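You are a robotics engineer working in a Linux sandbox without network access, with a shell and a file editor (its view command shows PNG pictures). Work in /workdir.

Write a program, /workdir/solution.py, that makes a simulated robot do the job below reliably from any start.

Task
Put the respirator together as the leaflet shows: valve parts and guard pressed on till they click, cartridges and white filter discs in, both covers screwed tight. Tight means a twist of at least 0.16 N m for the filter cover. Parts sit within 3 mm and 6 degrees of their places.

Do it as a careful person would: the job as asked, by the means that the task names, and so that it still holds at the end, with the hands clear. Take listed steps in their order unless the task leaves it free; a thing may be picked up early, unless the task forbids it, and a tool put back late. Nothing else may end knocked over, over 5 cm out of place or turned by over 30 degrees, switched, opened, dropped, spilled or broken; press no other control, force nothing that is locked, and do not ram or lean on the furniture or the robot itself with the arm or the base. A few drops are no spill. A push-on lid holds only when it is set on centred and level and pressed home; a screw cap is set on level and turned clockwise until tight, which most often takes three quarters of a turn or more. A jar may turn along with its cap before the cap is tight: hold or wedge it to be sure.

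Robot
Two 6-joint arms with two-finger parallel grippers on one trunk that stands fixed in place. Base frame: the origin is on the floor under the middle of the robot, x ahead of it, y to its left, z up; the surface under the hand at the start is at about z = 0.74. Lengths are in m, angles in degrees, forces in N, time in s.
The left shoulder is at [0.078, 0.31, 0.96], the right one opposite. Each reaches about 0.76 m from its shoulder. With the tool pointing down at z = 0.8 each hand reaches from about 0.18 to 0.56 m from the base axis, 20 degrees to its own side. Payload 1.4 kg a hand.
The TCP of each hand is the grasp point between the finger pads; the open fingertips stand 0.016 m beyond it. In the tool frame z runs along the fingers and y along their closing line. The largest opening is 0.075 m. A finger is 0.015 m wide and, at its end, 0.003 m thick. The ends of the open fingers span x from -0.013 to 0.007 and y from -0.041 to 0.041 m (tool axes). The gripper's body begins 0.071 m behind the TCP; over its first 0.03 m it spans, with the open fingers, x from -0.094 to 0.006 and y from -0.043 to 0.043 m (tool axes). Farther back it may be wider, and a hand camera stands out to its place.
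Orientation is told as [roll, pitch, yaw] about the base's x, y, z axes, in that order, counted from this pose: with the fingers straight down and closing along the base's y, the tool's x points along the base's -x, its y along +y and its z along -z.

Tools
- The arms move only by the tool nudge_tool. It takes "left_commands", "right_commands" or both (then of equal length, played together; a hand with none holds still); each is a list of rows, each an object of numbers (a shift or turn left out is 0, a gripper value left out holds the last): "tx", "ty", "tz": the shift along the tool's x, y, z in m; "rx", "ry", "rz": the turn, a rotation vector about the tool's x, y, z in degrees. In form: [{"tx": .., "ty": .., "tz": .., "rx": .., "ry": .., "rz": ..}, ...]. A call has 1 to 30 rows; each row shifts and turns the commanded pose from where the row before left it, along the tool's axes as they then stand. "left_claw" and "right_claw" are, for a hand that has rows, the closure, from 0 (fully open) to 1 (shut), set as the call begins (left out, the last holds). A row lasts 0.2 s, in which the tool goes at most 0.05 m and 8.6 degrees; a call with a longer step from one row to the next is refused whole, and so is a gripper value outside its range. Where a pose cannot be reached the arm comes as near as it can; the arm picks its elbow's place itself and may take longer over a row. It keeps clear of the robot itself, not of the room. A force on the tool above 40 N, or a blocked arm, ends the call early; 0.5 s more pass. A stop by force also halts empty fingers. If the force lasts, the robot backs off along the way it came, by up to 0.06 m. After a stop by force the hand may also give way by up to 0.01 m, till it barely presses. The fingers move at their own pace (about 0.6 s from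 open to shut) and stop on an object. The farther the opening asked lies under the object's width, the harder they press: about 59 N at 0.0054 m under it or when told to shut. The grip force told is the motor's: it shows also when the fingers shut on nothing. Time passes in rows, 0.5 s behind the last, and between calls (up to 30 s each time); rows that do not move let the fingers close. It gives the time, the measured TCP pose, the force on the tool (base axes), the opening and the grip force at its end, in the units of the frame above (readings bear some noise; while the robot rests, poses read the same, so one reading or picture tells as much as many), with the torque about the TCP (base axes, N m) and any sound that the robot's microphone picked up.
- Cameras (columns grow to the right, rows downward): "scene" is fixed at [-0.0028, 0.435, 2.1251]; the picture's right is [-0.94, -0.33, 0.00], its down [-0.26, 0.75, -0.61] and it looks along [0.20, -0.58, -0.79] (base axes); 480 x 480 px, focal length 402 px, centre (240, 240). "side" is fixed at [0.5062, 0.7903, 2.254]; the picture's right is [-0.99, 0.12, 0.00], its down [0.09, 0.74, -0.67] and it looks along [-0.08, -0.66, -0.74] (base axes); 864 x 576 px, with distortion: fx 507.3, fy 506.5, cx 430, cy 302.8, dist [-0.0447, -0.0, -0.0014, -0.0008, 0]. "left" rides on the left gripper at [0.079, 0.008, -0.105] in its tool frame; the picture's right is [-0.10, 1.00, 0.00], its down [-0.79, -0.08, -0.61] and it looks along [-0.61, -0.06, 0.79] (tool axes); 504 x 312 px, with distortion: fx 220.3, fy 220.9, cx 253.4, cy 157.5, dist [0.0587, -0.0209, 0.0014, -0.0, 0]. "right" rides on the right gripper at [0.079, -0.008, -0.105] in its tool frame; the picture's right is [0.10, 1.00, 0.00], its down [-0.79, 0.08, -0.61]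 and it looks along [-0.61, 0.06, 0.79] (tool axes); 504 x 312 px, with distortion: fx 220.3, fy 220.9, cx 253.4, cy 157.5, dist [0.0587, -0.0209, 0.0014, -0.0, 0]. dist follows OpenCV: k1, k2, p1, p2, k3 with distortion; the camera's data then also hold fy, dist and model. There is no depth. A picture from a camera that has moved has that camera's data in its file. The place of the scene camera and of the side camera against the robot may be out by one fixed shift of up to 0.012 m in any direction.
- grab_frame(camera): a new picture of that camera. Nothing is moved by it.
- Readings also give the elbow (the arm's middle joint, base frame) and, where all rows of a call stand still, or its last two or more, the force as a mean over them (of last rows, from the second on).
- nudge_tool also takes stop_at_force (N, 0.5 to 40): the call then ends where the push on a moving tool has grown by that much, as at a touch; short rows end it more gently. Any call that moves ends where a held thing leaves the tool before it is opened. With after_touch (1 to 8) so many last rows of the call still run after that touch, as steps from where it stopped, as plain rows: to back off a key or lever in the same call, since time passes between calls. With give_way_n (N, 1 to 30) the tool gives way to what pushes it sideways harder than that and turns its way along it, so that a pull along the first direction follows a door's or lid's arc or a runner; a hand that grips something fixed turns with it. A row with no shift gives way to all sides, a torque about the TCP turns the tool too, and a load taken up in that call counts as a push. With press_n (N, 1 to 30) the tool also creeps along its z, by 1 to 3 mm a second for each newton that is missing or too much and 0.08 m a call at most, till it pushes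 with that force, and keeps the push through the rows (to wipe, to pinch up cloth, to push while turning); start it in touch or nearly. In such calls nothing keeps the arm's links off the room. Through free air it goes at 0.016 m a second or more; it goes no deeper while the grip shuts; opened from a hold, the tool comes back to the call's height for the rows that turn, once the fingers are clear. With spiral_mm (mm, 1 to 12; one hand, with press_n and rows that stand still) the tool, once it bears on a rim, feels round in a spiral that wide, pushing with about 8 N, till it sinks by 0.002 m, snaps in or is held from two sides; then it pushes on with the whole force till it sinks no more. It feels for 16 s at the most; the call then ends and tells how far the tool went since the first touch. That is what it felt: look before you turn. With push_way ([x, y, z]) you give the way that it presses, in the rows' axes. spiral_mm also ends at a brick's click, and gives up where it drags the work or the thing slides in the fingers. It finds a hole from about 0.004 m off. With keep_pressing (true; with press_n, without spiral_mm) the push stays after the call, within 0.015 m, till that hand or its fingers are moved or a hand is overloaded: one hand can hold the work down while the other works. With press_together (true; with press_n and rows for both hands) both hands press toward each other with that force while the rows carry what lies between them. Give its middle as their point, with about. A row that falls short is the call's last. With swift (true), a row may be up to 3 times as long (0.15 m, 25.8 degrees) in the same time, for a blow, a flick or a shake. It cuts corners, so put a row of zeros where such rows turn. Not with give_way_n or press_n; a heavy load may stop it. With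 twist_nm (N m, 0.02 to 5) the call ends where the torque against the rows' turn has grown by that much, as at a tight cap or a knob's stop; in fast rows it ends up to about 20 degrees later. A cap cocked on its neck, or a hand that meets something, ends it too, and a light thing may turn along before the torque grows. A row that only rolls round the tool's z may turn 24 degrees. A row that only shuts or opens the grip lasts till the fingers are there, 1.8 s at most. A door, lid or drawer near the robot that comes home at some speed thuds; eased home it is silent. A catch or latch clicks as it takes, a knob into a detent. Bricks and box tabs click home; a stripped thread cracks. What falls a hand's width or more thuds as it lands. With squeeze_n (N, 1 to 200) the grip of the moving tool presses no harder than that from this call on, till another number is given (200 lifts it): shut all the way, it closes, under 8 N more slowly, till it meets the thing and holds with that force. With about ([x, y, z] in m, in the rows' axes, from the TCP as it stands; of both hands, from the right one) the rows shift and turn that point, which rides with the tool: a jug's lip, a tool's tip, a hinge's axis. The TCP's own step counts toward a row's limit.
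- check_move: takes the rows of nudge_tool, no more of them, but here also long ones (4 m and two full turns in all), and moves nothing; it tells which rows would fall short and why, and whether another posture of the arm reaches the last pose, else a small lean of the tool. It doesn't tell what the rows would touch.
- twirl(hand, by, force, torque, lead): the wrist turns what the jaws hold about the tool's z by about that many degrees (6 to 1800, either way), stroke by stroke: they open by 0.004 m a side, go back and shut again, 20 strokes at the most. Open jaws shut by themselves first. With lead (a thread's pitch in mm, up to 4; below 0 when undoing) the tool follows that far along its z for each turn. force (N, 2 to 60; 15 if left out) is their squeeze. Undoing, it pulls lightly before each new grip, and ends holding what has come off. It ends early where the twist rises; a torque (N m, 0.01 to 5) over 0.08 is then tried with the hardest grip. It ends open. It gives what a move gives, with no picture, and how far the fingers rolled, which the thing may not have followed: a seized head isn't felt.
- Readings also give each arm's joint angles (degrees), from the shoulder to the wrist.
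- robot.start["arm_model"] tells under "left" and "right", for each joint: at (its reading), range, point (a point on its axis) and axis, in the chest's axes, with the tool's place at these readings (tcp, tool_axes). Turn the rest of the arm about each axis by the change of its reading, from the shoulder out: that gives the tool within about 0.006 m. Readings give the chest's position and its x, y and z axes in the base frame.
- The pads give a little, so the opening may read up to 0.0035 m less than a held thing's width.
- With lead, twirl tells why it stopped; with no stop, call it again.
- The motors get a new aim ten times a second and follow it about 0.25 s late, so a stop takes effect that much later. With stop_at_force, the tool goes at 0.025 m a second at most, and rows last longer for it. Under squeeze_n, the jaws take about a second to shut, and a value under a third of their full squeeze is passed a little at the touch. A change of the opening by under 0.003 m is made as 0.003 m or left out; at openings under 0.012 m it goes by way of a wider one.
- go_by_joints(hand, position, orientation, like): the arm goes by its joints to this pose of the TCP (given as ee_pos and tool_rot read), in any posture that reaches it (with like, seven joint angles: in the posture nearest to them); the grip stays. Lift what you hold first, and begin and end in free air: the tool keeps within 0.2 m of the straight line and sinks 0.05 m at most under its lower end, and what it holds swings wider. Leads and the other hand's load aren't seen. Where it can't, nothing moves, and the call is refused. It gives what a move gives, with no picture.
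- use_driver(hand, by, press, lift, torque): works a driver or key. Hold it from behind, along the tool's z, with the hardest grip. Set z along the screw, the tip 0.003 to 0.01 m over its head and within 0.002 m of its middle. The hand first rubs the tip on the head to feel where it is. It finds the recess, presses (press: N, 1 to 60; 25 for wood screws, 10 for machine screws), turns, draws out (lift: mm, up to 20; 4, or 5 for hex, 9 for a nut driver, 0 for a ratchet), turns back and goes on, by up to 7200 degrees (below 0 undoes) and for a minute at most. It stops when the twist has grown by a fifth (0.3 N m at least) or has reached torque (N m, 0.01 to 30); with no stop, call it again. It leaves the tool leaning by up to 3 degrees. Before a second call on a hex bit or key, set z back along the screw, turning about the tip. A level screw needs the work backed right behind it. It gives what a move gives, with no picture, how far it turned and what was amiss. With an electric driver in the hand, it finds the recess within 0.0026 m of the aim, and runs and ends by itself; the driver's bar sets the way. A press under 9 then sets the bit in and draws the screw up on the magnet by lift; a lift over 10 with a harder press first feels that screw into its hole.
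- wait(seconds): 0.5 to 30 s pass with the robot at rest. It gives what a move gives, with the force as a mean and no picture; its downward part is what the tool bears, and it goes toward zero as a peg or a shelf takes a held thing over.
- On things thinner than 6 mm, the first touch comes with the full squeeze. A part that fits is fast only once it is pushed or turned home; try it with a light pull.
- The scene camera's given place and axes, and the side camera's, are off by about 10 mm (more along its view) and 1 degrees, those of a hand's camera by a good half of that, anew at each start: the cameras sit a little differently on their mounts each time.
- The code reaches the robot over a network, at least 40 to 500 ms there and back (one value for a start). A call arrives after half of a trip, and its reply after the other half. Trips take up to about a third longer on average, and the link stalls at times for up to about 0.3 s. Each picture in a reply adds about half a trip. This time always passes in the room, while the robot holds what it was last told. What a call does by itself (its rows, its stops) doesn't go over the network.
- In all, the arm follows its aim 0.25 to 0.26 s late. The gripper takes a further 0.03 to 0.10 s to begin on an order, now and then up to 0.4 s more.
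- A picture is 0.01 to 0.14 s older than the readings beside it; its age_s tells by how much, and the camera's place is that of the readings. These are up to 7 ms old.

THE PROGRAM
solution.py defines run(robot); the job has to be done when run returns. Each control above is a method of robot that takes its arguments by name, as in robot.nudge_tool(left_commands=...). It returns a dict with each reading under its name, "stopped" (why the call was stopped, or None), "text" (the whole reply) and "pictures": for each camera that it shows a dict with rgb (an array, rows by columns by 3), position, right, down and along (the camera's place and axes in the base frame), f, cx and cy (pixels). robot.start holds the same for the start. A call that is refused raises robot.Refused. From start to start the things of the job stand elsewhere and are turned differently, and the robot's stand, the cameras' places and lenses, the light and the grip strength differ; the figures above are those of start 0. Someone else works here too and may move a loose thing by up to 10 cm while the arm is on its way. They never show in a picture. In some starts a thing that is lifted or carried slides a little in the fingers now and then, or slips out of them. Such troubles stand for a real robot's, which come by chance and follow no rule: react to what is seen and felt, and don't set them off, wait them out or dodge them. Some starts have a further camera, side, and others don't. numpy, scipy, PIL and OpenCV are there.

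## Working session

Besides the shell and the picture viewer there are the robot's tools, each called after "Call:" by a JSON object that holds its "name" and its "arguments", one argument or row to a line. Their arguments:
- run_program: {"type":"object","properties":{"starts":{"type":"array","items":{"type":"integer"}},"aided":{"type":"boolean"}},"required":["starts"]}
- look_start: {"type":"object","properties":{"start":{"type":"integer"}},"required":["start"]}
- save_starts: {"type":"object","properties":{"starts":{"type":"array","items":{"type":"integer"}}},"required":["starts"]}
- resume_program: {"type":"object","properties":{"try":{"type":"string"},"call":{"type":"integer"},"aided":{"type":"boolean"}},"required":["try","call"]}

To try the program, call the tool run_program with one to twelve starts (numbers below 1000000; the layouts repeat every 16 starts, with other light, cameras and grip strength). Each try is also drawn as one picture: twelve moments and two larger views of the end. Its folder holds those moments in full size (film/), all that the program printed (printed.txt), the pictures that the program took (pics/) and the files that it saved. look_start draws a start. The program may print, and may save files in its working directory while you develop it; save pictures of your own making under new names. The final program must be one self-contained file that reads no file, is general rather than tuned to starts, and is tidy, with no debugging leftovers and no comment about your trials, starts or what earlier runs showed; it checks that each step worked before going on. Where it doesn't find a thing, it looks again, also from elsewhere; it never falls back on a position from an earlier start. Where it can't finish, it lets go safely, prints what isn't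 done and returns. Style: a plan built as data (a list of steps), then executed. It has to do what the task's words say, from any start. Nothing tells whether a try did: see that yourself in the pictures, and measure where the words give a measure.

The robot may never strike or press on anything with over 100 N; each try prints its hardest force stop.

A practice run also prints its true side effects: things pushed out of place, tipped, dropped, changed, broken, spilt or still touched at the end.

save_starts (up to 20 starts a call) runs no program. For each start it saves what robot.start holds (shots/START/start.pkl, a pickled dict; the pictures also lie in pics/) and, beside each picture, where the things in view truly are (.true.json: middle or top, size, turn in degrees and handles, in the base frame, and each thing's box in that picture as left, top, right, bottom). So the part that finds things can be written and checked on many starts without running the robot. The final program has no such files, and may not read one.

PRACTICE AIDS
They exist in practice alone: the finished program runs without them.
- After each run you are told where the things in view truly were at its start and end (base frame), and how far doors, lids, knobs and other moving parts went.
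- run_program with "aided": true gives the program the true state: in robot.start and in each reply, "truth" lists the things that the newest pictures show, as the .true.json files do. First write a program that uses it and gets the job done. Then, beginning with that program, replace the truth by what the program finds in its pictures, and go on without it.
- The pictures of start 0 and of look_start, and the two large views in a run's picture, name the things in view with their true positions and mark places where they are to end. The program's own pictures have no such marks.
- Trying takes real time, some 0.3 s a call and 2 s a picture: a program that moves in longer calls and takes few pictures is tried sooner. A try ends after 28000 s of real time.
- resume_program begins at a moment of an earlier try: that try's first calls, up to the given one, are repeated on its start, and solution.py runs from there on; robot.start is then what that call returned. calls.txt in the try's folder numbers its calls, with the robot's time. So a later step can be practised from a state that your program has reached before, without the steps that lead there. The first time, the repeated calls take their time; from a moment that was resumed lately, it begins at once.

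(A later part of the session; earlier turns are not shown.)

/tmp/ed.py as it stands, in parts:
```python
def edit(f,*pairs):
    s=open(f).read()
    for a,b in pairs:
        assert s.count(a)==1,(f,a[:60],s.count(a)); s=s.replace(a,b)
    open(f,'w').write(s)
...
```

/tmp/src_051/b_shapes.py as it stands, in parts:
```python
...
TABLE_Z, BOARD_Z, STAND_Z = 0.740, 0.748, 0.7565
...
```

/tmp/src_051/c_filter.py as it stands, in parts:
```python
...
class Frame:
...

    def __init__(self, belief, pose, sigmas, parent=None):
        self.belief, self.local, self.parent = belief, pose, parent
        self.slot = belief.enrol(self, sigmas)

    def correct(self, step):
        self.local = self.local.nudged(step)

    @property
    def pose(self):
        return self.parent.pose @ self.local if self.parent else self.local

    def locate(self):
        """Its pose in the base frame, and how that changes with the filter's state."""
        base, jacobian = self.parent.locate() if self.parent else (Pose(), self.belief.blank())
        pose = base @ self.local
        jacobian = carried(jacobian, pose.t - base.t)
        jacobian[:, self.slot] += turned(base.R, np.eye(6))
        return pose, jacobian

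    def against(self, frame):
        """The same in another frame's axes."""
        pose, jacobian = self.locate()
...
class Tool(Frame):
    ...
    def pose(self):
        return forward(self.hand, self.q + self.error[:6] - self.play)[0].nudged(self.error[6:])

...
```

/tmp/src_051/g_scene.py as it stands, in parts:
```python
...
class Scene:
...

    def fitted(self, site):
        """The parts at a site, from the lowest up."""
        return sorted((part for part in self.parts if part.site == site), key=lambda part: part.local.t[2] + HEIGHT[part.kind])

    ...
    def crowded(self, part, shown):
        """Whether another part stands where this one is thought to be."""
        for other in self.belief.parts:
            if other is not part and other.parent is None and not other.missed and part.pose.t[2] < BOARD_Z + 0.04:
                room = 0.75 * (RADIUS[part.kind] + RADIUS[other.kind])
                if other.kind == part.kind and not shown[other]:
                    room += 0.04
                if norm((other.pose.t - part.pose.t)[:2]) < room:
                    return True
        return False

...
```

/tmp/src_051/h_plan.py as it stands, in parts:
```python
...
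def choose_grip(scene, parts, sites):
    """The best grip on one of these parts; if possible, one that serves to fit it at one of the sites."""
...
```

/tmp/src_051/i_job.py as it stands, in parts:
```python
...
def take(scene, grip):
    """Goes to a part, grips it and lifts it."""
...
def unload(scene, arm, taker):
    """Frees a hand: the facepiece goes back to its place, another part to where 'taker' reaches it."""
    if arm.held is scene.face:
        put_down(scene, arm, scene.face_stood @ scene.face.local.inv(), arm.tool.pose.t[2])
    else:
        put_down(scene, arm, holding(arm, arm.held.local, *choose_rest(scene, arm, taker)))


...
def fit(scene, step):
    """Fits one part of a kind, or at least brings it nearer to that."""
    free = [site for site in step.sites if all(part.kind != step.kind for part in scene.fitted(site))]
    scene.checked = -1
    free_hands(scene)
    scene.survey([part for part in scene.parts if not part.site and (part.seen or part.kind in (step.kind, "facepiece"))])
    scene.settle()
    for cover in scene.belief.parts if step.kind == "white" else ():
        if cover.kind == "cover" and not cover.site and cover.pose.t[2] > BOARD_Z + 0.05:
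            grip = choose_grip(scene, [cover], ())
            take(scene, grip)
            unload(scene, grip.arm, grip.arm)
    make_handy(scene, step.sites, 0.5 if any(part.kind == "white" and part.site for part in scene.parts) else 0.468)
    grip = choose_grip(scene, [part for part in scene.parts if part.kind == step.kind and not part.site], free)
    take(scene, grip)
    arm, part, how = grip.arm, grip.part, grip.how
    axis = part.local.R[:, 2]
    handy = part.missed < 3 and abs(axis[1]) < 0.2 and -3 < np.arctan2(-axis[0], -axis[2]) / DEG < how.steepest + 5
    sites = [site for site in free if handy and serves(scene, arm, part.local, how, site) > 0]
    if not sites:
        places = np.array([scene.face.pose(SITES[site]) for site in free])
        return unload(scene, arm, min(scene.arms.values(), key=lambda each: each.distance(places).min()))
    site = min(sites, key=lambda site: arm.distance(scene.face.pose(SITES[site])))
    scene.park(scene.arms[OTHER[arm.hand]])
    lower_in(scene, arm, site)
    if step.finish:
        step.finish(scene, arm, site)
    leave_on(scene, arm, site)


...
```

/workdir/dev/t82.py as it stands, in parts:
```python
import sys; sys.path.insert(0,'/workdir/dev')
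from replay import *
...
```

View /tmp/a.jpg

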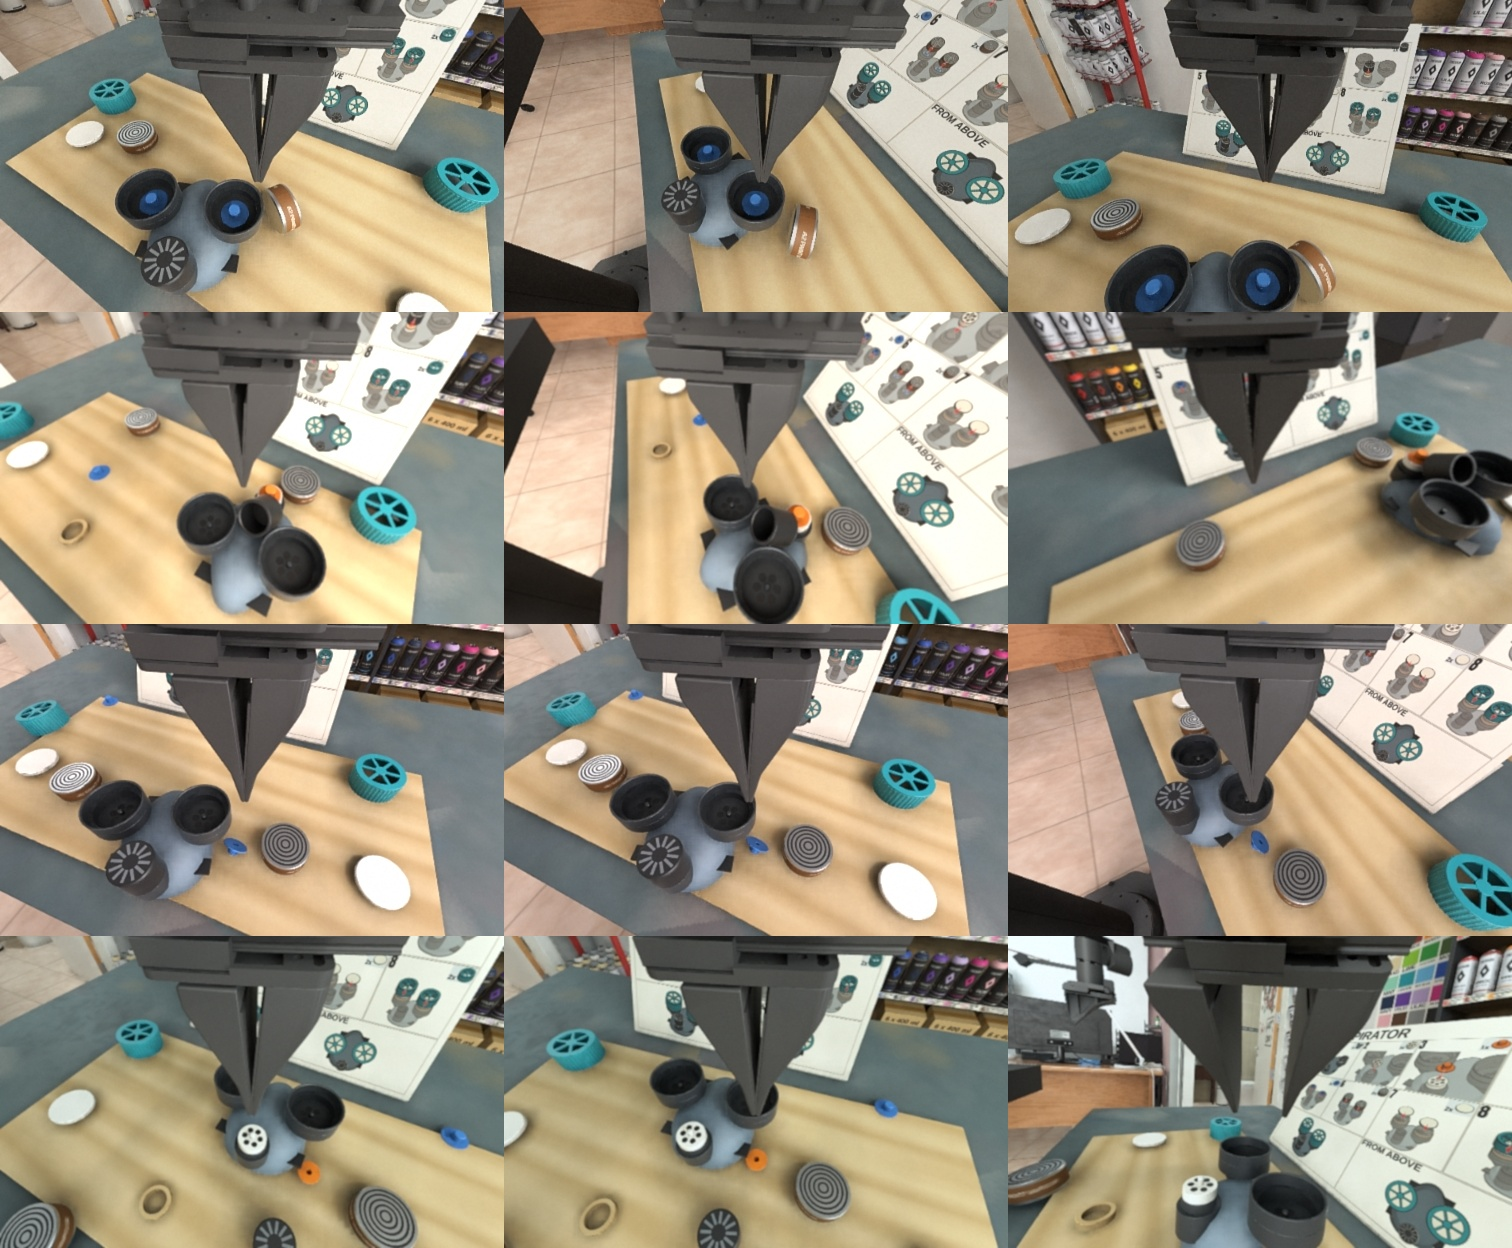

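View /tmp/b.jpg

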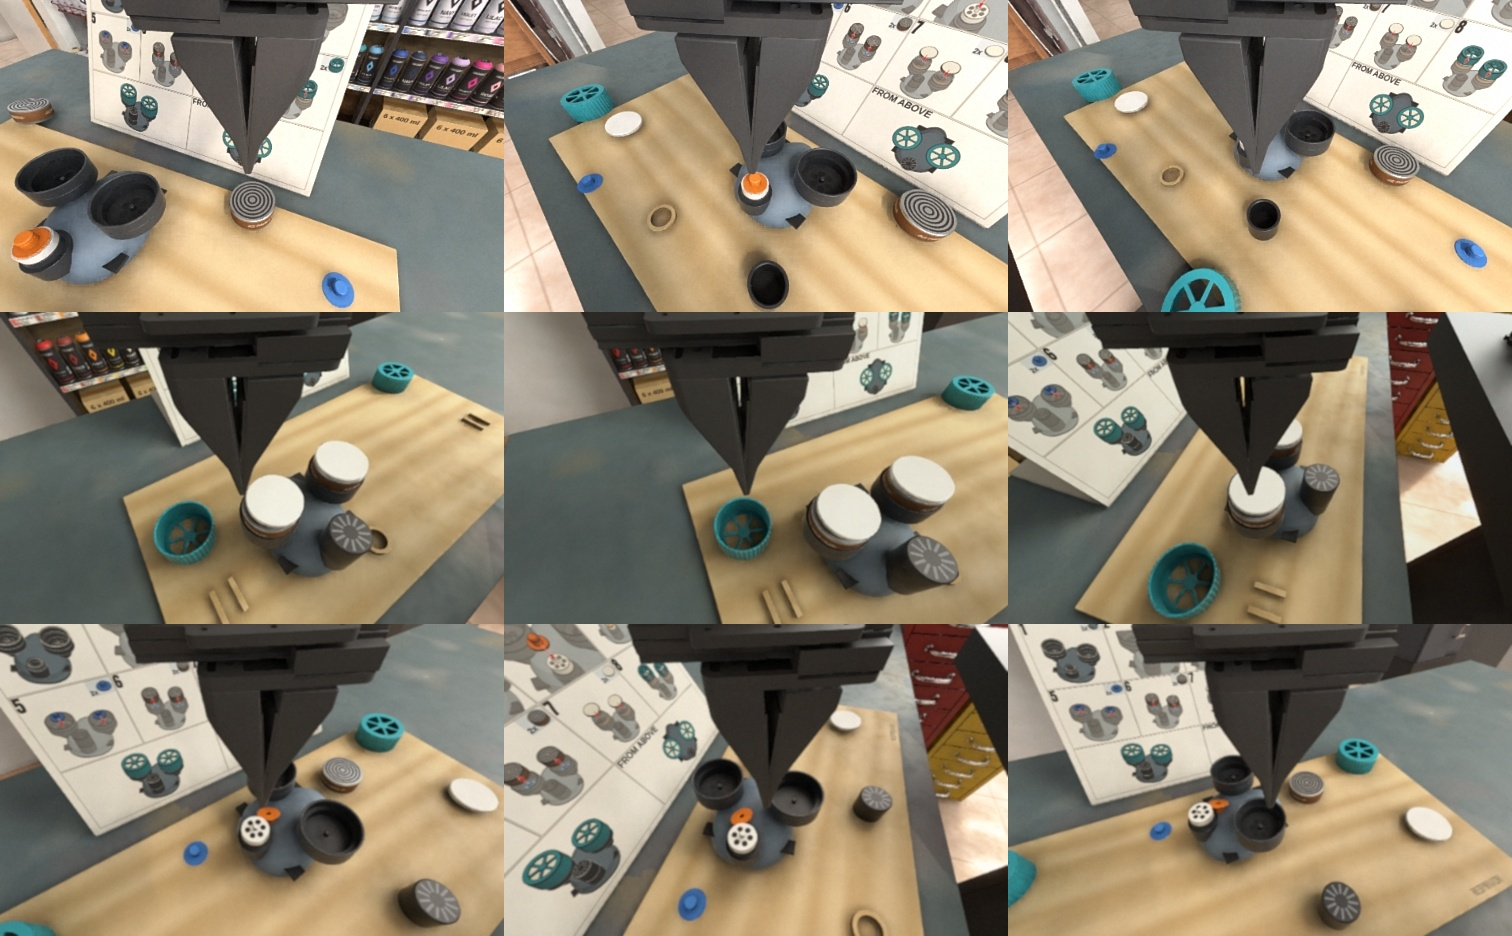

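```bash
cd /workdir; cat > /tmp/e4.py <<'EOF'
import sys; sys.path.insert(0,'/workdir/dev')
from ed import *
edit('src/i_job.py',
('''    for cover in scene.belief.parts if step.kind == "white" else ():
        if cover.kind == "cover" and not cover.site and cover.pose.t[2] > BOARD_Z + 0.05:
            grip = choose_grip(scene, [cover], ())
            take(scene, grip)
            unload(scene, grip.arm, grip.arm)
''','''    for cover in scene.loose("cover") if step.kind == "white" else ():
        if cover.perched:
            grip = choose_grip(scene, [cover], ())
            take(scene, grip)
            unload(scene, grip.arm, grip.arm)
'''),
('''    grip = choose_grip(scene, [part for part in scene.parts if part.kind == step.kind and not part.site], free)
''','''    loose = scene.loose(step.kind)
    grip = choose_grip(scene, [part for part in loose if part.perched] or loose, free)
'''))
edit('src/c_filter.py',
('''    @property
    def squash(self):''','''    @property
    def perched(self):
        """Whether it is up on the facepiece."""
        return self.pose.t[2] > BOARD_Z + 0.04

    @property
    def squash(self):'''))
edit('src/g_scene.py',
('not other.missed and part.pose.t[2] < BOARD_Z + 0.04:','not other.missed and not part.perched:'),
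('''    def fitted(self, site):''','''    def loose(self, kind):
        """The parts of a kind that have been found, and are not fitted."""
        return [part for part in self.belief.parts if part.kind == kind and not part.site]

    def fitted(self, site):'''))
EOF
python3 /tmp/e4.py; for s in 75 32; do grep -E '^(>> #[0-9]+ (white|twist)|!!)' runs/051_start$s/log.txt | cut -c1-120; done; n=$(grep -E '^!! #[0-9]+ take: the fingers' runs/051_start75/log.txt | grep -oE '[0-9]+' | head -1); dev/lg.sh 051_start75 $((n-45)) $n 150; dev/lg.sh 049_start66 755 791 150
```

```text
!! #90 fit: dropped on purpose
!! #296 fit: dropped on purpose
!! #801 fit: dropped on purpose
>> #882 white first cup bare est(0.6 -0.5) 0.8 true(0.8 -1.0) 1.3 points [5, 28, 81]
!! #907 take: the fingers do not get round the white filter disc
!! #907 fit: the fingers do not get round the white filter disc
>> #982 white second cup bare est(0.7 0.5) 0.8 true(0.0 0.5) 0.5 points [18, 56, 45]
>> #1195 white second cup loose est(-0.0 0.7) 0.7 true(1.0 0.5) 1.1 points [34, 39, 36]
>> #1211 white first cup loose est(-0.5 -0.2) 0.6 true(-0.4 -0.0) 0.4 points [35, 32, 31]
>> #1382 twist {'twist_nm': 0.3} asked -162 got -39 (True, False) fork -6.5
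>> #1384 twist {'twist_nm': 0.5} asked -14 got -10 (False, True) fork -6.4
>> #1419 white second cup tight est(0.0 0.0) 0.0 true(0.0 0.7) 0.7 points [0, 0, 0]
>> #1435 white first cup loose est(-0.4 -0.1) 0.4 true(-1.1 -0.2) 1.1 points [35, 32, 38]
>> #1601 twist {'twist_nm': 0.3} asked -162 got -45 (True, False) fork -1.7
>> #1603 twist {'twist_nm': 0.5} asked -14 got -7 (True, False) fork -6.5
>> #1636 white second cup tight est(0.0 0.0) 0.0 true(-0.2 0.6) 0.6 points [0, 0, 0]
>> #1652 white first cup tight est(0.0 0.0) 0.0 true(-0.7 -0.3) 0.7 points [0, 0, 0]
!! #160 fit: dropped on purpose
!! #433 fit: dropped on purpose
!! #523 take: the blue valve disc has moved
!! #523 fit: the blue valve disc has moved
!! #648 fit: the right arm stopped: stopped in row 8 (right hand): the held thing left the tool; the commanded pose is n
!! #650 put_down: the cartridge has slipped out
!! #650 fit: the cartridge has slipped out
>> #877 white first cup bare est(0.1 -0.4) 0.5 true(0.4 0.9) 1.0 points [14, 74, 81]
>> #952 white second cup bare est(0.4 0.6) 0.7 true(0.3 0.9) 0.9 points [27, 79, 76]
!! #1294 lower_in: the filter cover does not go into its place
!! #1294 fit: the filter cover does not go into its place
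>> #1520 white first cup loose est(-0.1 -0.4) 0.4 true(-0.0 -1.1) 1.1 points [43, 48, 47]
>> #1536 white second cup loose est(0.4 0.2) 0.5 true(0.1 -0.1) 0.1 points [44, 48, 46]
>> #1704 twist {'twist_nm': 0.3} asked -162 got -39 (True, False) fork -4.9
>> #1706 twist {'twist_nm': 0.5} asked -14 got -11 (False, True) fork -4.9
>> #1740 white first cup loose est(0.3 -0.4) 0.5 true(-0.4 -0.8) 0.9 points [43, 51, 50]
>> #1756 white second cup tight est(0.0 0.0) 0.0 true(0.4 0.2) 0.4 points [0, 0, 0]
>> #1926 twist {'twist_nm': 0.3} asked -162 got -45 (True, False) fork -3.6
>> #1928 twist {'twist_nm': 0.5} asked -14 got -4 (True, False) fork -4.2
>> #1961 white first cup tight est(0.0 0.0) 0.0 true(-0.0 -0.3) 0.3 points [0, 0, 0]
>> #1977 white second cup tight est(0.0 0.0) 0.0 true(0.2 1.2) 1.3 points [0, 0, 0]
#864 leave_on:1914 r f t0 y-82 s83 | whit on(0.0 0.3 93.4) t0.2 true(0.8 -1.0 92.0) t0 s97 F(2 1 0) w66.2
#867 leave_on:1916 r f t0 y-82 s86 | whit on(0.2 -0.1 93.6) t0.2 true(0.8 -1.0 92.0) t0 s100 F(-0 -0 -2) w66.2
#871 sight_white:1862 r f t0 y-82 s82 | whit on(0.6 -0.8 94.1) t0.5 true(0.8 -1.0 92.0) t0 s91 F(0 0 2) w75.1
#876 sight_white:1862 r f t0 y-82 s84 | whit on(0.6 -0.8 94.1) t0.5 true(0.8 -1.0 92.0) t0 s100 F(0 -0 2) w75.1
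#881 sight_white:1862 r f t0 y-82 s76 | whit on(0.6 -0.8 94.1) t0.5 true(0.8 -1.0 92.0) t0 s100 F(-0 -0 1) w75.1
>> #882 white first cup bare est(0.6 -0.5) 0.8 true(0.8 -1.0) 1.3 points [5, 28, 81]
>> #882 fit lay a white disc on the other cartridge t=1217 real=1533
>> #884 take left white lean 10 turn 0 cost 6.9 t=1224 real=1538
#887 take:1652 l whit(376 177 761) t2 err(-1 6 3) t0 s96 F(-3 2 -1) w70.0
#890 take:1655 l whit(376 177 761) t2 err(-1 6 3) t0 s88 F(1 0 2) w70.0
#893 take:1655 l whit(376 177 761) t2 err(-1 6 3) t0 s93 F(-3 2 1) w70.0
 trim (3.0 -0.4 -1.2) -> (0.4 -0.3 -1.6) 2
#897 take_aim:1619 l whit(376 177 761) t2 err(-1 6 3) t0 s98 F(1 -0 -1) w70.0
 line_up (-0.0 -0.0 -7.4) -> (-4.2 0.1 -7.4) 1
#900 take_aim:1619 l whit(376 177 761) t2 err(-1 6 3) t0 s100 F(0 0 -0) w70.0
 sink (-4.3 0.1 -8.0) -> (-0.1 0.1 -0.6) 2
 trim (-0.1 0.2 -3.1) -> (0.2 0.2 1.0) 2
#906 come_round:1635 l whit(376 177 761) t2 err(-1 6 3) t0 s91 F(1 -1 -2) w70.0
 #907 come_round F(0.8 -0.5 -0.7) Tz 0.04 moved(4.2 -1.7 5.2) yaw -0 w0.0 g22
!! #907 take: the fingers do not get round the white filter disc
!! #907 fit: the fingers do not get round the white filter disc
>> #907 recover  t=1258 real=1565
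 #755 li F(5.4 -3.4 5.2) Tz 0.00 moved(-0.1 0.1 -0.3) yaw 0
#757 li:1771 l f t0 y89 s85 | cart on(-0.4 0.3 65.3) t0.3 true(-0.2 0.5 66.0) t1 s94 F(4 -3 5) w56.8
 #758 relax F(-6.2 4.7 -1.0) Tz -0.01 moved(-0.0 -0.0 0.6) yaw -0
#761 leave_on:1901 l f t0 y89 s86 | cart on(-0.3 0.3 66.0) t0.3 true(0.8 0.6 66.0) t0 s93 F(-0 0 0) w66.7
#764 leave_on:1903 l f t0 y89 s90 | cart on(-0.3 0.4 66.0) t0.3 true(0.8 0.6 66.0) t0 s95 F(-0 -0 -2) w66.7
>> #764 fit lay a white disc on one cartridge t=812 real=1177
>> #766 take right white lean 10 turn 0 cost 6.4 t=819 real=1182
#769 take:1639 r whit(406 -420 761) t3 err(-14 -5 3) t0 s98 F(-4 1 -1) w69.7
#772 take:1642 r whit(406 -420 761) t3 err(-14 -5 3) t0 s97 F(1 -1 2) w69.7
#775 take:1642 r whit(406 -420 761) t3 err(-14 -5 3) t0 s97 F(-2 0 1) w69.7
 trim (4.4 0.3 -1.4) -> (0.2 0.2 -1.4) 1
#778 take_aim:1606 r whit(405 -420 761) t3 err(-15 -5 3) t0 s96 F(-2 1 0) w69.7
 line_up (0.1 0.2 -7.7) -> (-4.0 0.1 -7.8) 3
#783 take_aim:1606 r whit(405 -420 761) t2 err(-15 -5 3) t0 s93 F(-1 0 -1) w69.7
 sink (-3.9 0.2 -9.1) -> (1.7 0.1 1.0) 2
 trim (1.6 0.2 -1.5) -> (-0.0 0.1 -0.2) 3
#790 come_round:1622 r whit(405 -420 761) t2 err(-15 -5 3) t0 s84 F(-0 0 -0) w69.7
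 #791 come_round F(-0.0 -0.2 0.7) Tz 0.00 moved(1.1 -0.5 3.8) yaw 0 w0.0 g20
!! #791 take: the fingers do not get round the white filter disc
!! #791 fit: the fingers do not get round the white filter disc
>> #791 recover  t=847 real=1211
```

```bash
cd /workdir && ls && wc -l src/*.py && cat dev/build.py
```

```text
dev
pics
runs
shots
solution.py
src
start0
   146 src/a_geom.py
   162 src/b_shapes.py
   200 src/c_filter.py
   230 src/d_sight.py
   130 src/e_find.py
   204 src/f_move.py
   255 src/g_scene.py
   245 src/h_plan.py
   619 src/i_job.py
  2191 total
import glob,sys
def source(upto='z',extra=()):
    return '\n'.join(open(f).read() for f in sorted(glob.glob('/workdir/src/?_*.py')) if f.split('/')[-1][0]<=upto)+''.join('\n'+open(f).read() for f in extra)
def load(upto='z'):
    import types; m=types.ModuleType('S'); sys.modules['S']=m; open('/tmp/S.py','w').write(source(upto)); exec(compile(source(upto),'/tmp/S.py','exec'),m.__dict__); return m
if __name__=='__main__':
    open('/workdir/solution.py','w').write(source(sys.argv[1] if len(sys.argv)>1 else 'z',sys.argv[2:]))
```

```bash
cd /workdir && cat src/a_geom.py src/b_shapes.py src/c_filter.py
```

```text
"""Puts the respirator together as its leaflet shows.

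The hand cameras find the parts by colour and pattern and measure them by fitting
their outlines. One Kalman filter holds the parts' poses together with the errors of
the arms and cameras, so each picture also tells where the fingers truly are.
The job is the list PLAN at the end of this file; run() works through it.
"""
from collections import namedtuple
from itertools import product

import cv2
import numpy as np
from scipy.ndimage import gaussian_filter1d
from scipy.spatial import cKDTree
from scipy.spatial.transform import Rotation

MM = 0.001
DEG = np.pi / 180
UP = np.array([0.0, 0.0, 1.0])
HANDS = ("left", "right")
SIDE = {"left": 1, "right": -1}
OTHER = {"left": "right", "right": "left"}


# ---------------------------------------------------------------- poses

def norm(v):
    return float(np.linalg.norm(v))


def skew(v):
    return np.array([[0, -v[2], v[1]], [v[2], 0, -v[0]], [-v[1], v[0], 0]])


def rot(v):
    """The rotation matrix of a rotation vector."""
    angle = norm(v)
    if angle < 1e-12:
        return np.eye(3)
    k = skew(np.asarray(v) / angle)
    return np.eye(3) + np.sin(angle) * k + (1 - np.cos(angle)) * k @ k


def rotvec(matrix):
    return Rotation.from_matrix(matrix).as_rotvec()


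def turn_onto(a, b):
    """The least rotation that takes the unit vector a to the unit vector b."""
    axis = np.cross(a, b)
    return rot(axis / max(norm(axis), 1e-12) * np.arctan2(norm(axis), a @ b))


class Pose:
    """A rigid motion: a rotation R, then a shift t."""

    def __init__(self, t=(0, 0, 0), R=None):
        self.t = np.array(t, float)
        self.R = np.eye(3) if R is None else R

    def __matmul__(self, other):
        return Pose(self.t + self.R @ other.t, self.R @ other.R)

    def __call__(self, points):
        return np.asarray(points) @ self.R.T + self.t

    def inv(self):
        return Pose(-self.R.T @ self.t, self.R.T)

    def shifted(self, shift):
        return Pose(self.t + shift, self.R)

    def nudged(self, step):
        """Shifted by step[:3] and turned about its own origin by step[3:]."""
        return Pose(self.t + step[:3], rot(step[3:]) @ self.R)

    def step_to(self, other):
        return np.r_[other.t - self.t, rotvec(other.R @ self.R.T)]


POINTING_DOWN = np.diag([-1.0, 1.0, -1.0])


def tool_axes(heading, lean):
    """Fingers down, leaning by 'lean' toward the compass direction 'heading'."""
    return rot(UP * heading) @ rot([0, -lean, 0]) @ POINTING_DOWN


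# ---------------------------------------------------------------- the arms' geometry

JOINT_ZERO = np.array([0, 0, 90, 0, 90, 0]) * DEG
JOINT_LOW = np.array([-148, -88, 2, -88, 2, -118]) * DEG
JOINT_HIGH = np.array([173, 118, 175, 88, 178, 118]) * DEG
JOINT_POINTS = np.array([[0.06, 0, 0], [0.08, 0, 0], [0.08, 0, 0.264],
                         [0.325, 0, 0.324], [0.399, 0, 0.324], [0.4343, 0, 0.324]])
TCP_AT_ZERO = Pose([0.5653, 0, 0.28], np.array([[0.0, 0, 1], [0, 1, 0], [-1, 0, 0]]))
UPPER_ARM = 0.264
FOREARM = np.hypot(0.245, 0.06)
FOREARM_SLANT = np.arctan2(0.06, 0.245)


def arm_base(hand):
    return np.array([0, 0.3 * SIDE[hand], 0.96])


def forward(hand, q):
    """The tool's pose, its Jacobian and the joints' places at the joint angles q."""
    s = SIDE[hand]
    axes = np.array([[0, 0, -s], [0, 1, 0], [0, 1, 0], [0, 1, 0], [0, 0, s], [-s, 0, 0]], float)
    link = Pose(arm_base(hand))
    points, ways = [], []
    for point, axis, angle in zip(JOINT_POINTS, axes, q - JOINT_ZERO):
        points.append(link(point))
        ways.append(link.R @ axis)
        turn = rot(axis * angle)
        link = link @ Pose(point - turn @ point, turn)
    tool = link @ TCP_AT_ZERO
    points, ways = np.array(points), np.array(ways)
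    return tool, np.vstack([np.cross(ways, tool.t - points).T, ways.T]), points


def inverse(hand, tool):
    """The joint angles (elbow up) for a tool pose, and how much stretch the arm has left."""
    s = SIDE[hand]
    flange = tool @ TCP_AT_ZERO.inv()
    wrist = flange(JOINT_POINTS[4]) - arm_base(hand) - JOINT_POINTS[0]
    azimuth = np.arctan2(wrist[1], wrist[0])
    axes = rot(-UP * azimuth) @ flange.R
    pitch = np.arctan2(-axes[2, 0], axes[0, 0])
    swing = np.arcsin(np.clip(axes[1, 0], -1, 1))
    roll = np.arctan2(-axes[1, 2], axes[1, 1])
    out = np.hypot(wrist[0], wrist[1]) - 0.02 - 0.074 * np.cos(pitch)
    up = wrist[2] + 0.074 * np.sin(pitch)
    span = np.hypot(out, up)
    bend = np.arccos(np.clip((span ** 2 - UPPER_ARM ** 2 - FOREARM ** 2) / (2 * UPPER_ARM * FOREARM), -1, 1))
    shoulder = np.arctan2(out, up) - np.arctan2(FOREARM * np.sin(bend), UPPER_ARM + FOREARM * np.cos(bend))
    elbow = bend - np.pi / 2 + FOREARM_SLANT
    q = np.array([-s * azimuth, shoulder, elbow, pitch - shoulder - elbow, s * swing, -s * roll])
    return q + JOINT_ZERO, UPPER_ARM + FOREARM - span


def read_pose(reply, hand):
    turn = Rotation.from_euler("xyz", reply[hand + "_tool_rot"], degrees=True).as_matrix()
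    return Pose(reply[hand + "_ee_pos"], turn @ POINTING_DOWN)



# ---------------------------------------------------------------- the things' shapes

TABLE_Z, BOARD_Z, STAND_Z = 0.740, 0.748, 0.7565
BOARD_HALF = np.array([0.15, 0.33])
BOARD_STANDS = (((-0.095, 0.075), 0.021), ((-0.05, 0.265), 0.02), ((-0.05, -0.265), 0.02))   # places and radii
LEAFLET_LEAN = 34 * DEG
BODY_FRONT, BODY_TOP = 0.17, 0.853
BODY_DECK = np.array([*product(np.linspace(-0.1, BODY_FRONT, 18), np.linspace(-0.45, 0.45, 46), [BODY_TOP])])

# Each stuff with the mix of red, green and blue that falls off at its border.
# Where two stuffs meet, the one listed first tells what to look for.
DARK = (-0.33, -0.33, -0.33)
STUFFS = {"b": (-1, 0, 1),        # blue
          "o": (1, -1, 0),        # orange
          "t": (-1, 0.5, 0.5),    # teal
          "r": DARK,              # the cartridge's rings and the seat's holes
          "c": (0.6, -0.5, -0.6),  # the cartridge's brown band
          "w": (-0.35, 0, 0.95),  # white, and bright metal
          "n": DARK,              # inside the facepiece's tubes
          "k": DARK,              # black
          "d": (-1, 0, 0.5),      # the facepiece's grey dome
          "x": (0, 0, 0)}         # anything else
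ELSE = len(STUFFS) - 1
CONTRAST = np.array(list(STUFFS.values()), np.float32)
BLOOM = np.array([1.0 if stuff in "bo" else 0.35 for stuff in STUFFS])     # by how many pixels it may look too wide


class Lathe:
    """A turned solid. Its profile lists (radius, height) in mm, with a stuff for each stretch;
    'rims' are the corners and 'walls' the stretches that show as outlines; 'fine' rims show only from near."""

    def __init__(self, profile, stuffs, rims=(), walls=(), at=(0, 0, 0), stretch=1.0, fine=()):
        self.profile = np.array(profile, float) * MM
        self.stuffs = np.array([list(STUFFS).index(s) for s in stuffs])
        self.rims, self.walls, self.fine = list(rims), walls, list(fine)
        self.at = np.array(at, float) * MM
        self.scale = np.array([1, stretch, 1])
        self.r0, self.z0 = self.profile[:-1].T
        run, rise = np.diff(self.profile, axis=0).T
        self.rise = np.where(rise == 0, 1e-6, rise)
        self.slope = run / self.rise

    def hit(self, eye, rays):
        """How far along each ray it is met first, and the stuff there."""
        c, d = (eye - self.at) / self.scale, rays / self.scale
        radius, growth = self.r0 + self.slope * (c[2] - self.z0), self.slope * d[:, 2:]
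        a = (d[:, :2] ** 2).sum(1, keepdims=True) - growth ** 2
        b = d[:, :2] @ c[:2, None] - radius * growth
        with np.errstate(all="ignore"):
            root = np.sqrt(b ** 2 - a * (c[:2] @ c[:2] - radius ** 2))
            t = np.stack([(-b - root) / a, (root - b) / a])
            share = (c[2] + t * d[:, 2:] - self.z0) / self.rise
            t = np.where((t > 0) & (share >= 0) & (share <= 1), t, np.inf).min(0)
        return t.min(1), self.stuffs[t.argmin(1)]

    def outline(self, eye, spacing):
        """Points on its rims and silhouettes as seen from the eye, with their tangents."""
        points, tangents = [np.zeros((0, 3))], [np.zeros((0, 3))]
        near = spacing < 5 * MM * np.sqrt(abs(eye[2]) / norm(eye))
        for radius, z in self.profile[self.rims + self.fine if near else self.rims]:
            a = np.linspace(0, 2 * np.pi, int(np.clip(2 * np.pi * radius / spacing, 10, 72)), False)
            points.append(np.c_[radius * np.cos(a), radius * np.sin(a), z + 0 * a])
            tangents.append(np.c_[-np.sin(a), np.cos(a), 0 * a])
        c = eye - self.at
        for i in self.walls:
            cosine = (self.r0[i] + self.slope[i] * (c[2] - self.z0[i])) / max(np.hypot(c[0], c[1]), 1e-6)
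            count = int(np.clip(abs(self.rise[i]) / spacing, 1, 12))
            up = (np.arange(count) + 0.5) / count * self.rise[i]
            for side in (1, -1) if abs(cosine) < 1 else ():
                a = np.arctan2(c[1], c[0]) + side * np.arccos(cosine)
                along = np.array([self.slope[i] * np.cos(a), self.slope[i] * np.sin(a), 1])
                points.append([self.r0[i] * np.cos(a), self.r0[i] * np.sin(a), self.z0[i]] + np.outer(up, along))
                tangents.append(np.tile(along, (count, 1)))
        return np.vstack(points) + self.at, np.vstack(tangents)


def valve_disc(radius, stuff):
    return [Lathe([(0, 11.4), (6.3, 11.4), (6.3, 0.8), (radius, 0.8), (radius, 0), (0, 0)], stuff * 5, [1, 3, 4], [1])]


def drum(radius, low, high, stuffs):
    return [Lathe([(0, high), (radius, high), (radius, low), (0, low)], stuffs, [1, 2], [1])]


def mound(radius, height, at, stretch):
    a = np.array([90, 60, 35, 15, 0]) * DEG
    profile = np.c_[radius * np.cos(a), height * np.sin(a)].tolist() + [(radius, -at[2])]
    return Lathe(profile, "ddddd", at=at, stretch=stretch)


CUP_AT = [np.array([48.0, 10.3, 78.0]), np.array([-48.0, 10.3, 78.0])]
PORT_AT = np.array([0, -51.7, 56.6])
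PORT, CUPS = ("port",), ("first cup", "second cup")
SITES = {site: at * [MM, MM, 0] for site, at in zip(PORT + CUPS, [PORT_AT] + CUP_AT)}
RUBBER, KNOB = ("orange", "blue"), 12.6 * MM
RING_RADII = (5, 10, 15, 20, 24.45)
SHAPES = {
    "facepiece": [Lathe([(0, -26), (30.6, -26), (30.6, 0), (31.2, 0), (31.2, -26.2), (27, -26.3), (15, -58)],
                        "nnkkkk", [2, 3, 4], [3], at) for at in CUP_AT]
    + [Lathe([(0, -7), (12.6, -7), (12.6, 0), (16.2, 0), (16.2, -6.4), (19.5, -6.4), (19.5, -25), (19.5, -45)],
             "nnkkkkk", [2, 3, 5], [3, 5], PORT_AT),
       mound(56.4, 35.3, (0, -15.5, 13.5), 0.93), mound(38.4, 56.8, (0, 15.8, 1.6), 1.42)],
    "seat": [Lathe([(0, 22), (2.7, 22), (2.7, 14), (15.1, 14), (15.1, 5), (11.5, 5), (11.5, 0), (0, 0)],
                   "w" * 7, [3, 4, 6], [3, 5])]
    + [Lathe([(0, 14.05), (2.8, 14.05)], "r", [1], at=(8.5 * np.cos(a), 8.5 * np.sin(a), 0))
       for a in np.arange(6) * 60 * DEG],
    "orange": valve_disc(13.5, "o"),
    "guard": drum(19.65, 0, 32.6, "kkk"),
    "blue": valve_disc(15.9, "b"),
    "cartridge": [Lathe([(0, 26)] + [(r + d, 26) for r in RING_RADII for d in (-1, 1)]
                        + [(28.5, 26), (28.9, 24.2), (28.9, 2), (28.9, 0), (0, 0)],
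                        "wr" * 5 + "wwcwx", range(11, 14), [12], fine=range(3, 11))],
    "white": drum(28.2, -0.9, 3.2, "www"),
    "cover": [Lathe([(0, 30.1), (25.3, 30.1), (25.3, 32.5), (33.8, 32.5), (34.9, 28), (34.9, 0), (31.5, 0)],
                    "xttttt", [1, 2, 3, 5], [4])],
}
RADIUS = {"facepiece": 0.085, "seat": 0.015, "orange": 0.0135, "guard": 0.02, "blue": 0.016,
          "cartridge": 0.029, "white": 0.0285, "cover": 0.035}
HEIGHT = {"facepiece": 0.078, "seat": 0.022, "orange": 0.012, "guard": 0.034, "blue": 0.012,
          "cartridge": 0.026, "white": 0.006, "cover": 0.033}
# Discs that cover the facepiece seen from above: centre and radius in mm, and whether it stands on them.
FOOTPRINT = [((0, -13, 0), 56, True), ((0, 35, 0), 36, True), (PORT_AT, 20, False)] + [(at, 35, False) for at in CUP_AT]
NAMES = {"facepiece": "facepiece", "seat": "valve seat", "orange": "orange valve disc", "guard": "valve guard",
         "blue": "blue valve disc", "cartridge": "cartridge", "white": "white filter disc", "cover": "filter cover"}

# The right hand's two fingers in mm, with y counted outward from the finger's inner face:
# the edges that its camera sees, and the other corners.
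FINGER_EDGES = np.array([
    [[-30.14, 0.25, -13.63], [-7.53, -0.04, 13.23], [3.88, 0.17, 14.04], [5.58, 2.04, 13.04],
     [4.61, 7.58, -13.64], [4.44, 19.8, -42.6]],
    [[-26.88, 0.38, -10.78], [-6.53, -0.04, 13.73], [5.0, 0.05, 14.33], [5.84, 1.87, 13.45],
     [6.6, 6.54, -14.96], [7.72, 17.55, -43.87]]])
FINGER_BACK = np.array([[-59, 0, -47], [-59, 10, -47], [6, 0, -66], [6, 24, -66], [6, 22, -48], [-59, 0, -66]])


def finger_points(hand, which, opening, corners):
    """Corners of a finger in the tool's frame."""
    points = np.array(corners) * MM + [0, opening / 2, 0]
    return points * [1, (1 - 2 * which) * SIDE[hand], 1]


def box(low, high):
    return np.array([[x, y, z] for x in (low[0], high[0]) for y in (low[1], high[1]) for z in (low[2], high[2])]) * MM


def hand_hulls(hand, opening):
    """Convex lumps that make up a hand, in the tool's frame: fingers, carriage, rail, motor and camera."""
    lumps = []
    for which, edges in enumerate(FINGER_EDGES):
        lumps.append(finger_points(hand, which, opening, np.vstack([edges[:5], [[6, 0, -14]]])))
        lumps.append(finger_points(hand, which, opening, np.vstack([edges[[0, 4, 5]], [[6, 0, -14]], FINGER_BACK])))
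    half = opening / 2 / MM + 26
    return lumps + [box((-88, -half, -75), (6, half, -47)), box((-94, -43, -101), (6, 43, -66)),
                    box((-74, -30, -170), (-14, 30, -101)), box((66, -24, -133), (101, 24, -100))]


def filled(lump, steps=5):
    """Points all over a convex lump."""
    i, j = np.triu_indices(len(lump), 1)
    shares = np.arange(1, steps)[:, None, None] / steps
    return np.vstack([lump, (lump[i] * shares + lump[j] * (1 - shares)).reshape(-1, 3)])

# ---------------------------------------------------------------- what is known, and how well

JOINT_PLAY = np.array([0.15, 0, 0, 0, 0.08, 0.06]) * DEG
JOINT_DOUBT = np.array([1.5, 3, 3, 3, 1.5, 4]) * DEG


def doubt(shift_mm, turn_deg):
    """Six standard deviations; each argument is one number or three."""
    return np.r_[np.ones(3) * shift_mm * MM, np.ones(3) * turn_deg * DEG]


DRIFT = doubt(1.2, 0.2)


def camera_mount(hand):
    s = -SIDE[hand]
    axes = np.array([[0.098 * s, 0.995, 0], [-0.787, 0.077 * s, -0.612], [-0.609, 0.060 * s, 0.791]])
    return Pose([0.079, -0.008 * s, -0.105], Rotation.from_matrix(axes.T).as_matrix())


def carried(jacobian, offset):
    """The Jacobian of a frame that rides at this offset on another."""
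    return np.vstack([jacobian[:3] - skew(offset) @ jacobian[3:], jacobian[3:]])


def turned(R, jacobian):
    return np.vstack([R @ jacobian[:3], R @ jacobian[3:]])


class Frame:
    """Something whose pose against its parent (None: the base) is estimated."""

    def __init__(self, belief, pose, sigmas, parent=None):
        self.belief, self.local, self.parent = belief, pose, parent
        self.slot = belief.enrol(self, sigmas)

    def correct(self, step):
        self.local = self.local.nudged(step)

    @property
    def pose(self):
        return self.parent.pose @ self.local if self.parent else self.local

    def locate(self):
        """Its pose in the base frame, and how that changes with the filter's state."""
        base, jacobian = self.parent.locate() if self.parent else (Pose(), self.belief.blank())
        pose = base @ self.local
        jacobian = carried(jacobian, pose.t - base.t)
        jacobian[:, self.slot] += turned(base.R, np.eye(6))
        return pose, jacobian

    def against(self, frame):
        """The same in another frame's axes."""
        pose, jacobian = self.locate()
        if frame is None:
            return pose, jacobian
        base, other = frame.locate()
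        return base.inv() @ pose, turned(base.R.T, jacobian - carried(other, pose.t - base.t))

    def spread(self, frame=None):
        jacobian = self.against(frame)[1]
        return jacobian @ self.belief.cov @ jacobian.T

    def hand_to(self, parent):
        """From now on it rides on another parent."""
        self.local, jacobian = self.against(parent)
        self.parent = parent
        change = np.eye(len(self.belief.cov))
        change[self.slot] = jacobian
        self.belief.cov = change @ self.belief.cov @ change.T

    def loosen(self, sigmas):
        """It may have moved by about this much along its parent's axes."""
        self.belief.cov[self.slot, self.slot] += np.diag(sigmas ** 2)

    def restart(self, pose, sigmas, parent=None):
        self.local, self.parent = pose, parent
        self.belief.cov[self.slot, :] = self.belief.cov[:, self.slot] = 0
        self.loosen(sigmas)


class Tool(Frame):
    """Where a hand truly is: its joints' readings, their offsets, their play and a slow drift."""

    def __init__(self, belief, hand, q):
        self.belief, self.hand, self.parent = belief, hand, None
        self.slot = belief.enrol(self, np.r_[JOINT_DOUBT, DRIFT])
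        self.q, self.play, self.error = q, np.zeros(6), np.zeros(12)
        self.opening = 0.075
        self.camera = Frame(belief, camera_mount(hand), doubt(5, 0.6), self)

    def correct(self, step):
        self.error = self.error + step

    @property
    def pose(self):
        return forward(self.hand, self.q + self.error[:6] - self.play)[0].nudged(self.error[6:])

    def locate(self):
        pose, by_joint, _ = forward(self.hand, self.q + self.error[:6] - self.play)
        jacobian = self.belief.blank()
        jacobian[:, self.slot] = np.hstack([by_joint, np.eye(6)])
        return pose.nudged(self.error[6:]), jacobian

    def loosen(self, sigmas):
        self.belief.cov[self.slot, self.slot] += np.diag(np.r_[np.zeros(6), sigmas ** 2])

    def moved_to(self, q):
        kept = np.exp(-norm(q - self.q) / 0.8)
        self.play = np.clip(self.play + q - self.q, -JOINT_PLAY, JOINT_PLAY)
        self.q = q
        drift = slice(self.slot.start + 6, self.slot.stop)
        self.error[6:] *= kept
        self.belief.cov[drift, :] *= kept
        self.belief.cov[:, drift] *= kept
        self.loosen(DRIFT * np.sqrt(1 - kept ** 2))

    def joints_for(self, pose):
        """What the joints read when the hand is truly at this pose, and the stretch left."""
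        q, stretch = inverse(self.hand, pose.nudged(-self.error[6:]))
        return q - self.error[:6] + self.play, stretch


class Part(Frame):
    """A part of the respirator; its frame lies in the middle of its foot."""

    def __init__(self, belief, kind):
        super().__init__(belief, Pose(), np.zeros(6))
        self.kind = kind
        self.seen = 0       # in how many pictures since it was found; 0 while its place is unknown
        self.missed = 0     # in how many pictures in a row it should have shown, and did not
        self.site = None    # where on the facepiece it has been fitted
        self.firm = False   # whether it is done with, and counts as a piece of the facepiece
        self.turned = 0.0   # how far it has been screwed on
        self.tight = False
        self.fumbled = []   # the hand, heading and lean of each grip on it that has failed
        self.relaid = 0     # how often it had to be laid anew

    @property
    def middle(self):
        return self.pose(UP * HEIGHT[self.kind] / 2)

    @property
    def perched(self):
        """Whether it is up on the facepiece."""
        return self.pose.t[2] > BOARD_Z + 0.04

    @property
    def squash(self):
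        """The matrix by which the fingers flatten it."""
        if self.kind not in RUBBER or not isinstance(self.parent, Tool):
            return np.eye(3)
        closing = self.local.R[1]
        return np.eye(3) - np.clip(1 - self.parent.opening / KNOB, 0, 0.8) * np.outer(closing, closing)


class Belief:
    """An extended Kalman filter over all frames."""

    def __init__(self):
        self.cov = np.zeros((0, 0))
        self.frames = []

    @property
    def parts(self):
        """The parts whose places are known."""
        return [frame for frame in self.frames if isinstance(frame, Part) and frame.seen]

    def snapshot(self):
        return self.cov.copy(), [dict(vars(frame)) for frame in self.frames]

    def restore(self, snapshot):
        self.cov = snapshot[0].copy()
        for frame, state in zip(self.frames, snapshot[1]):
            vars(frame).update(state)

    def blank(self):
        return np.zeros((6, len(self.cov)))

    def enrol(self, frame, sigmas):
        slot = slice(len(self.cov), len(self.cov) + len(sigmas))
        self.cov = np.pad(self.cov, (0, len(sigmas)))
        self.cov[slot, slot] = np.diag(sigmas ** 2)
        self.frames.append(frame)
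        return slot

    def observe(self, thing, frame, pose, rows, values=0.0):
        """Takes in that rows @ (the step from 'pose' to the thing's pose in the frame) = values, give or take 1."""
        total = np.zeros(len(self.cov))
        for _ in range(2):
            now, jacobian = thing.against(frame)
            H = rows @ jacobian
            gain = np.linalg.solve(H @ self.cov @ H.T + np.eye(len(H)), H @ self.cov).T
            step = gain @ (values - rows @ pose.step_to(now) + H @ total) - total
            for each in self.frames:
                each.correct(step[each.slot])
            total += step
        rest = np.eye(len(self.cov)) - gain @ H
        self.cov = rest @ self.cov @ rest.T + gain @ gain.T
```

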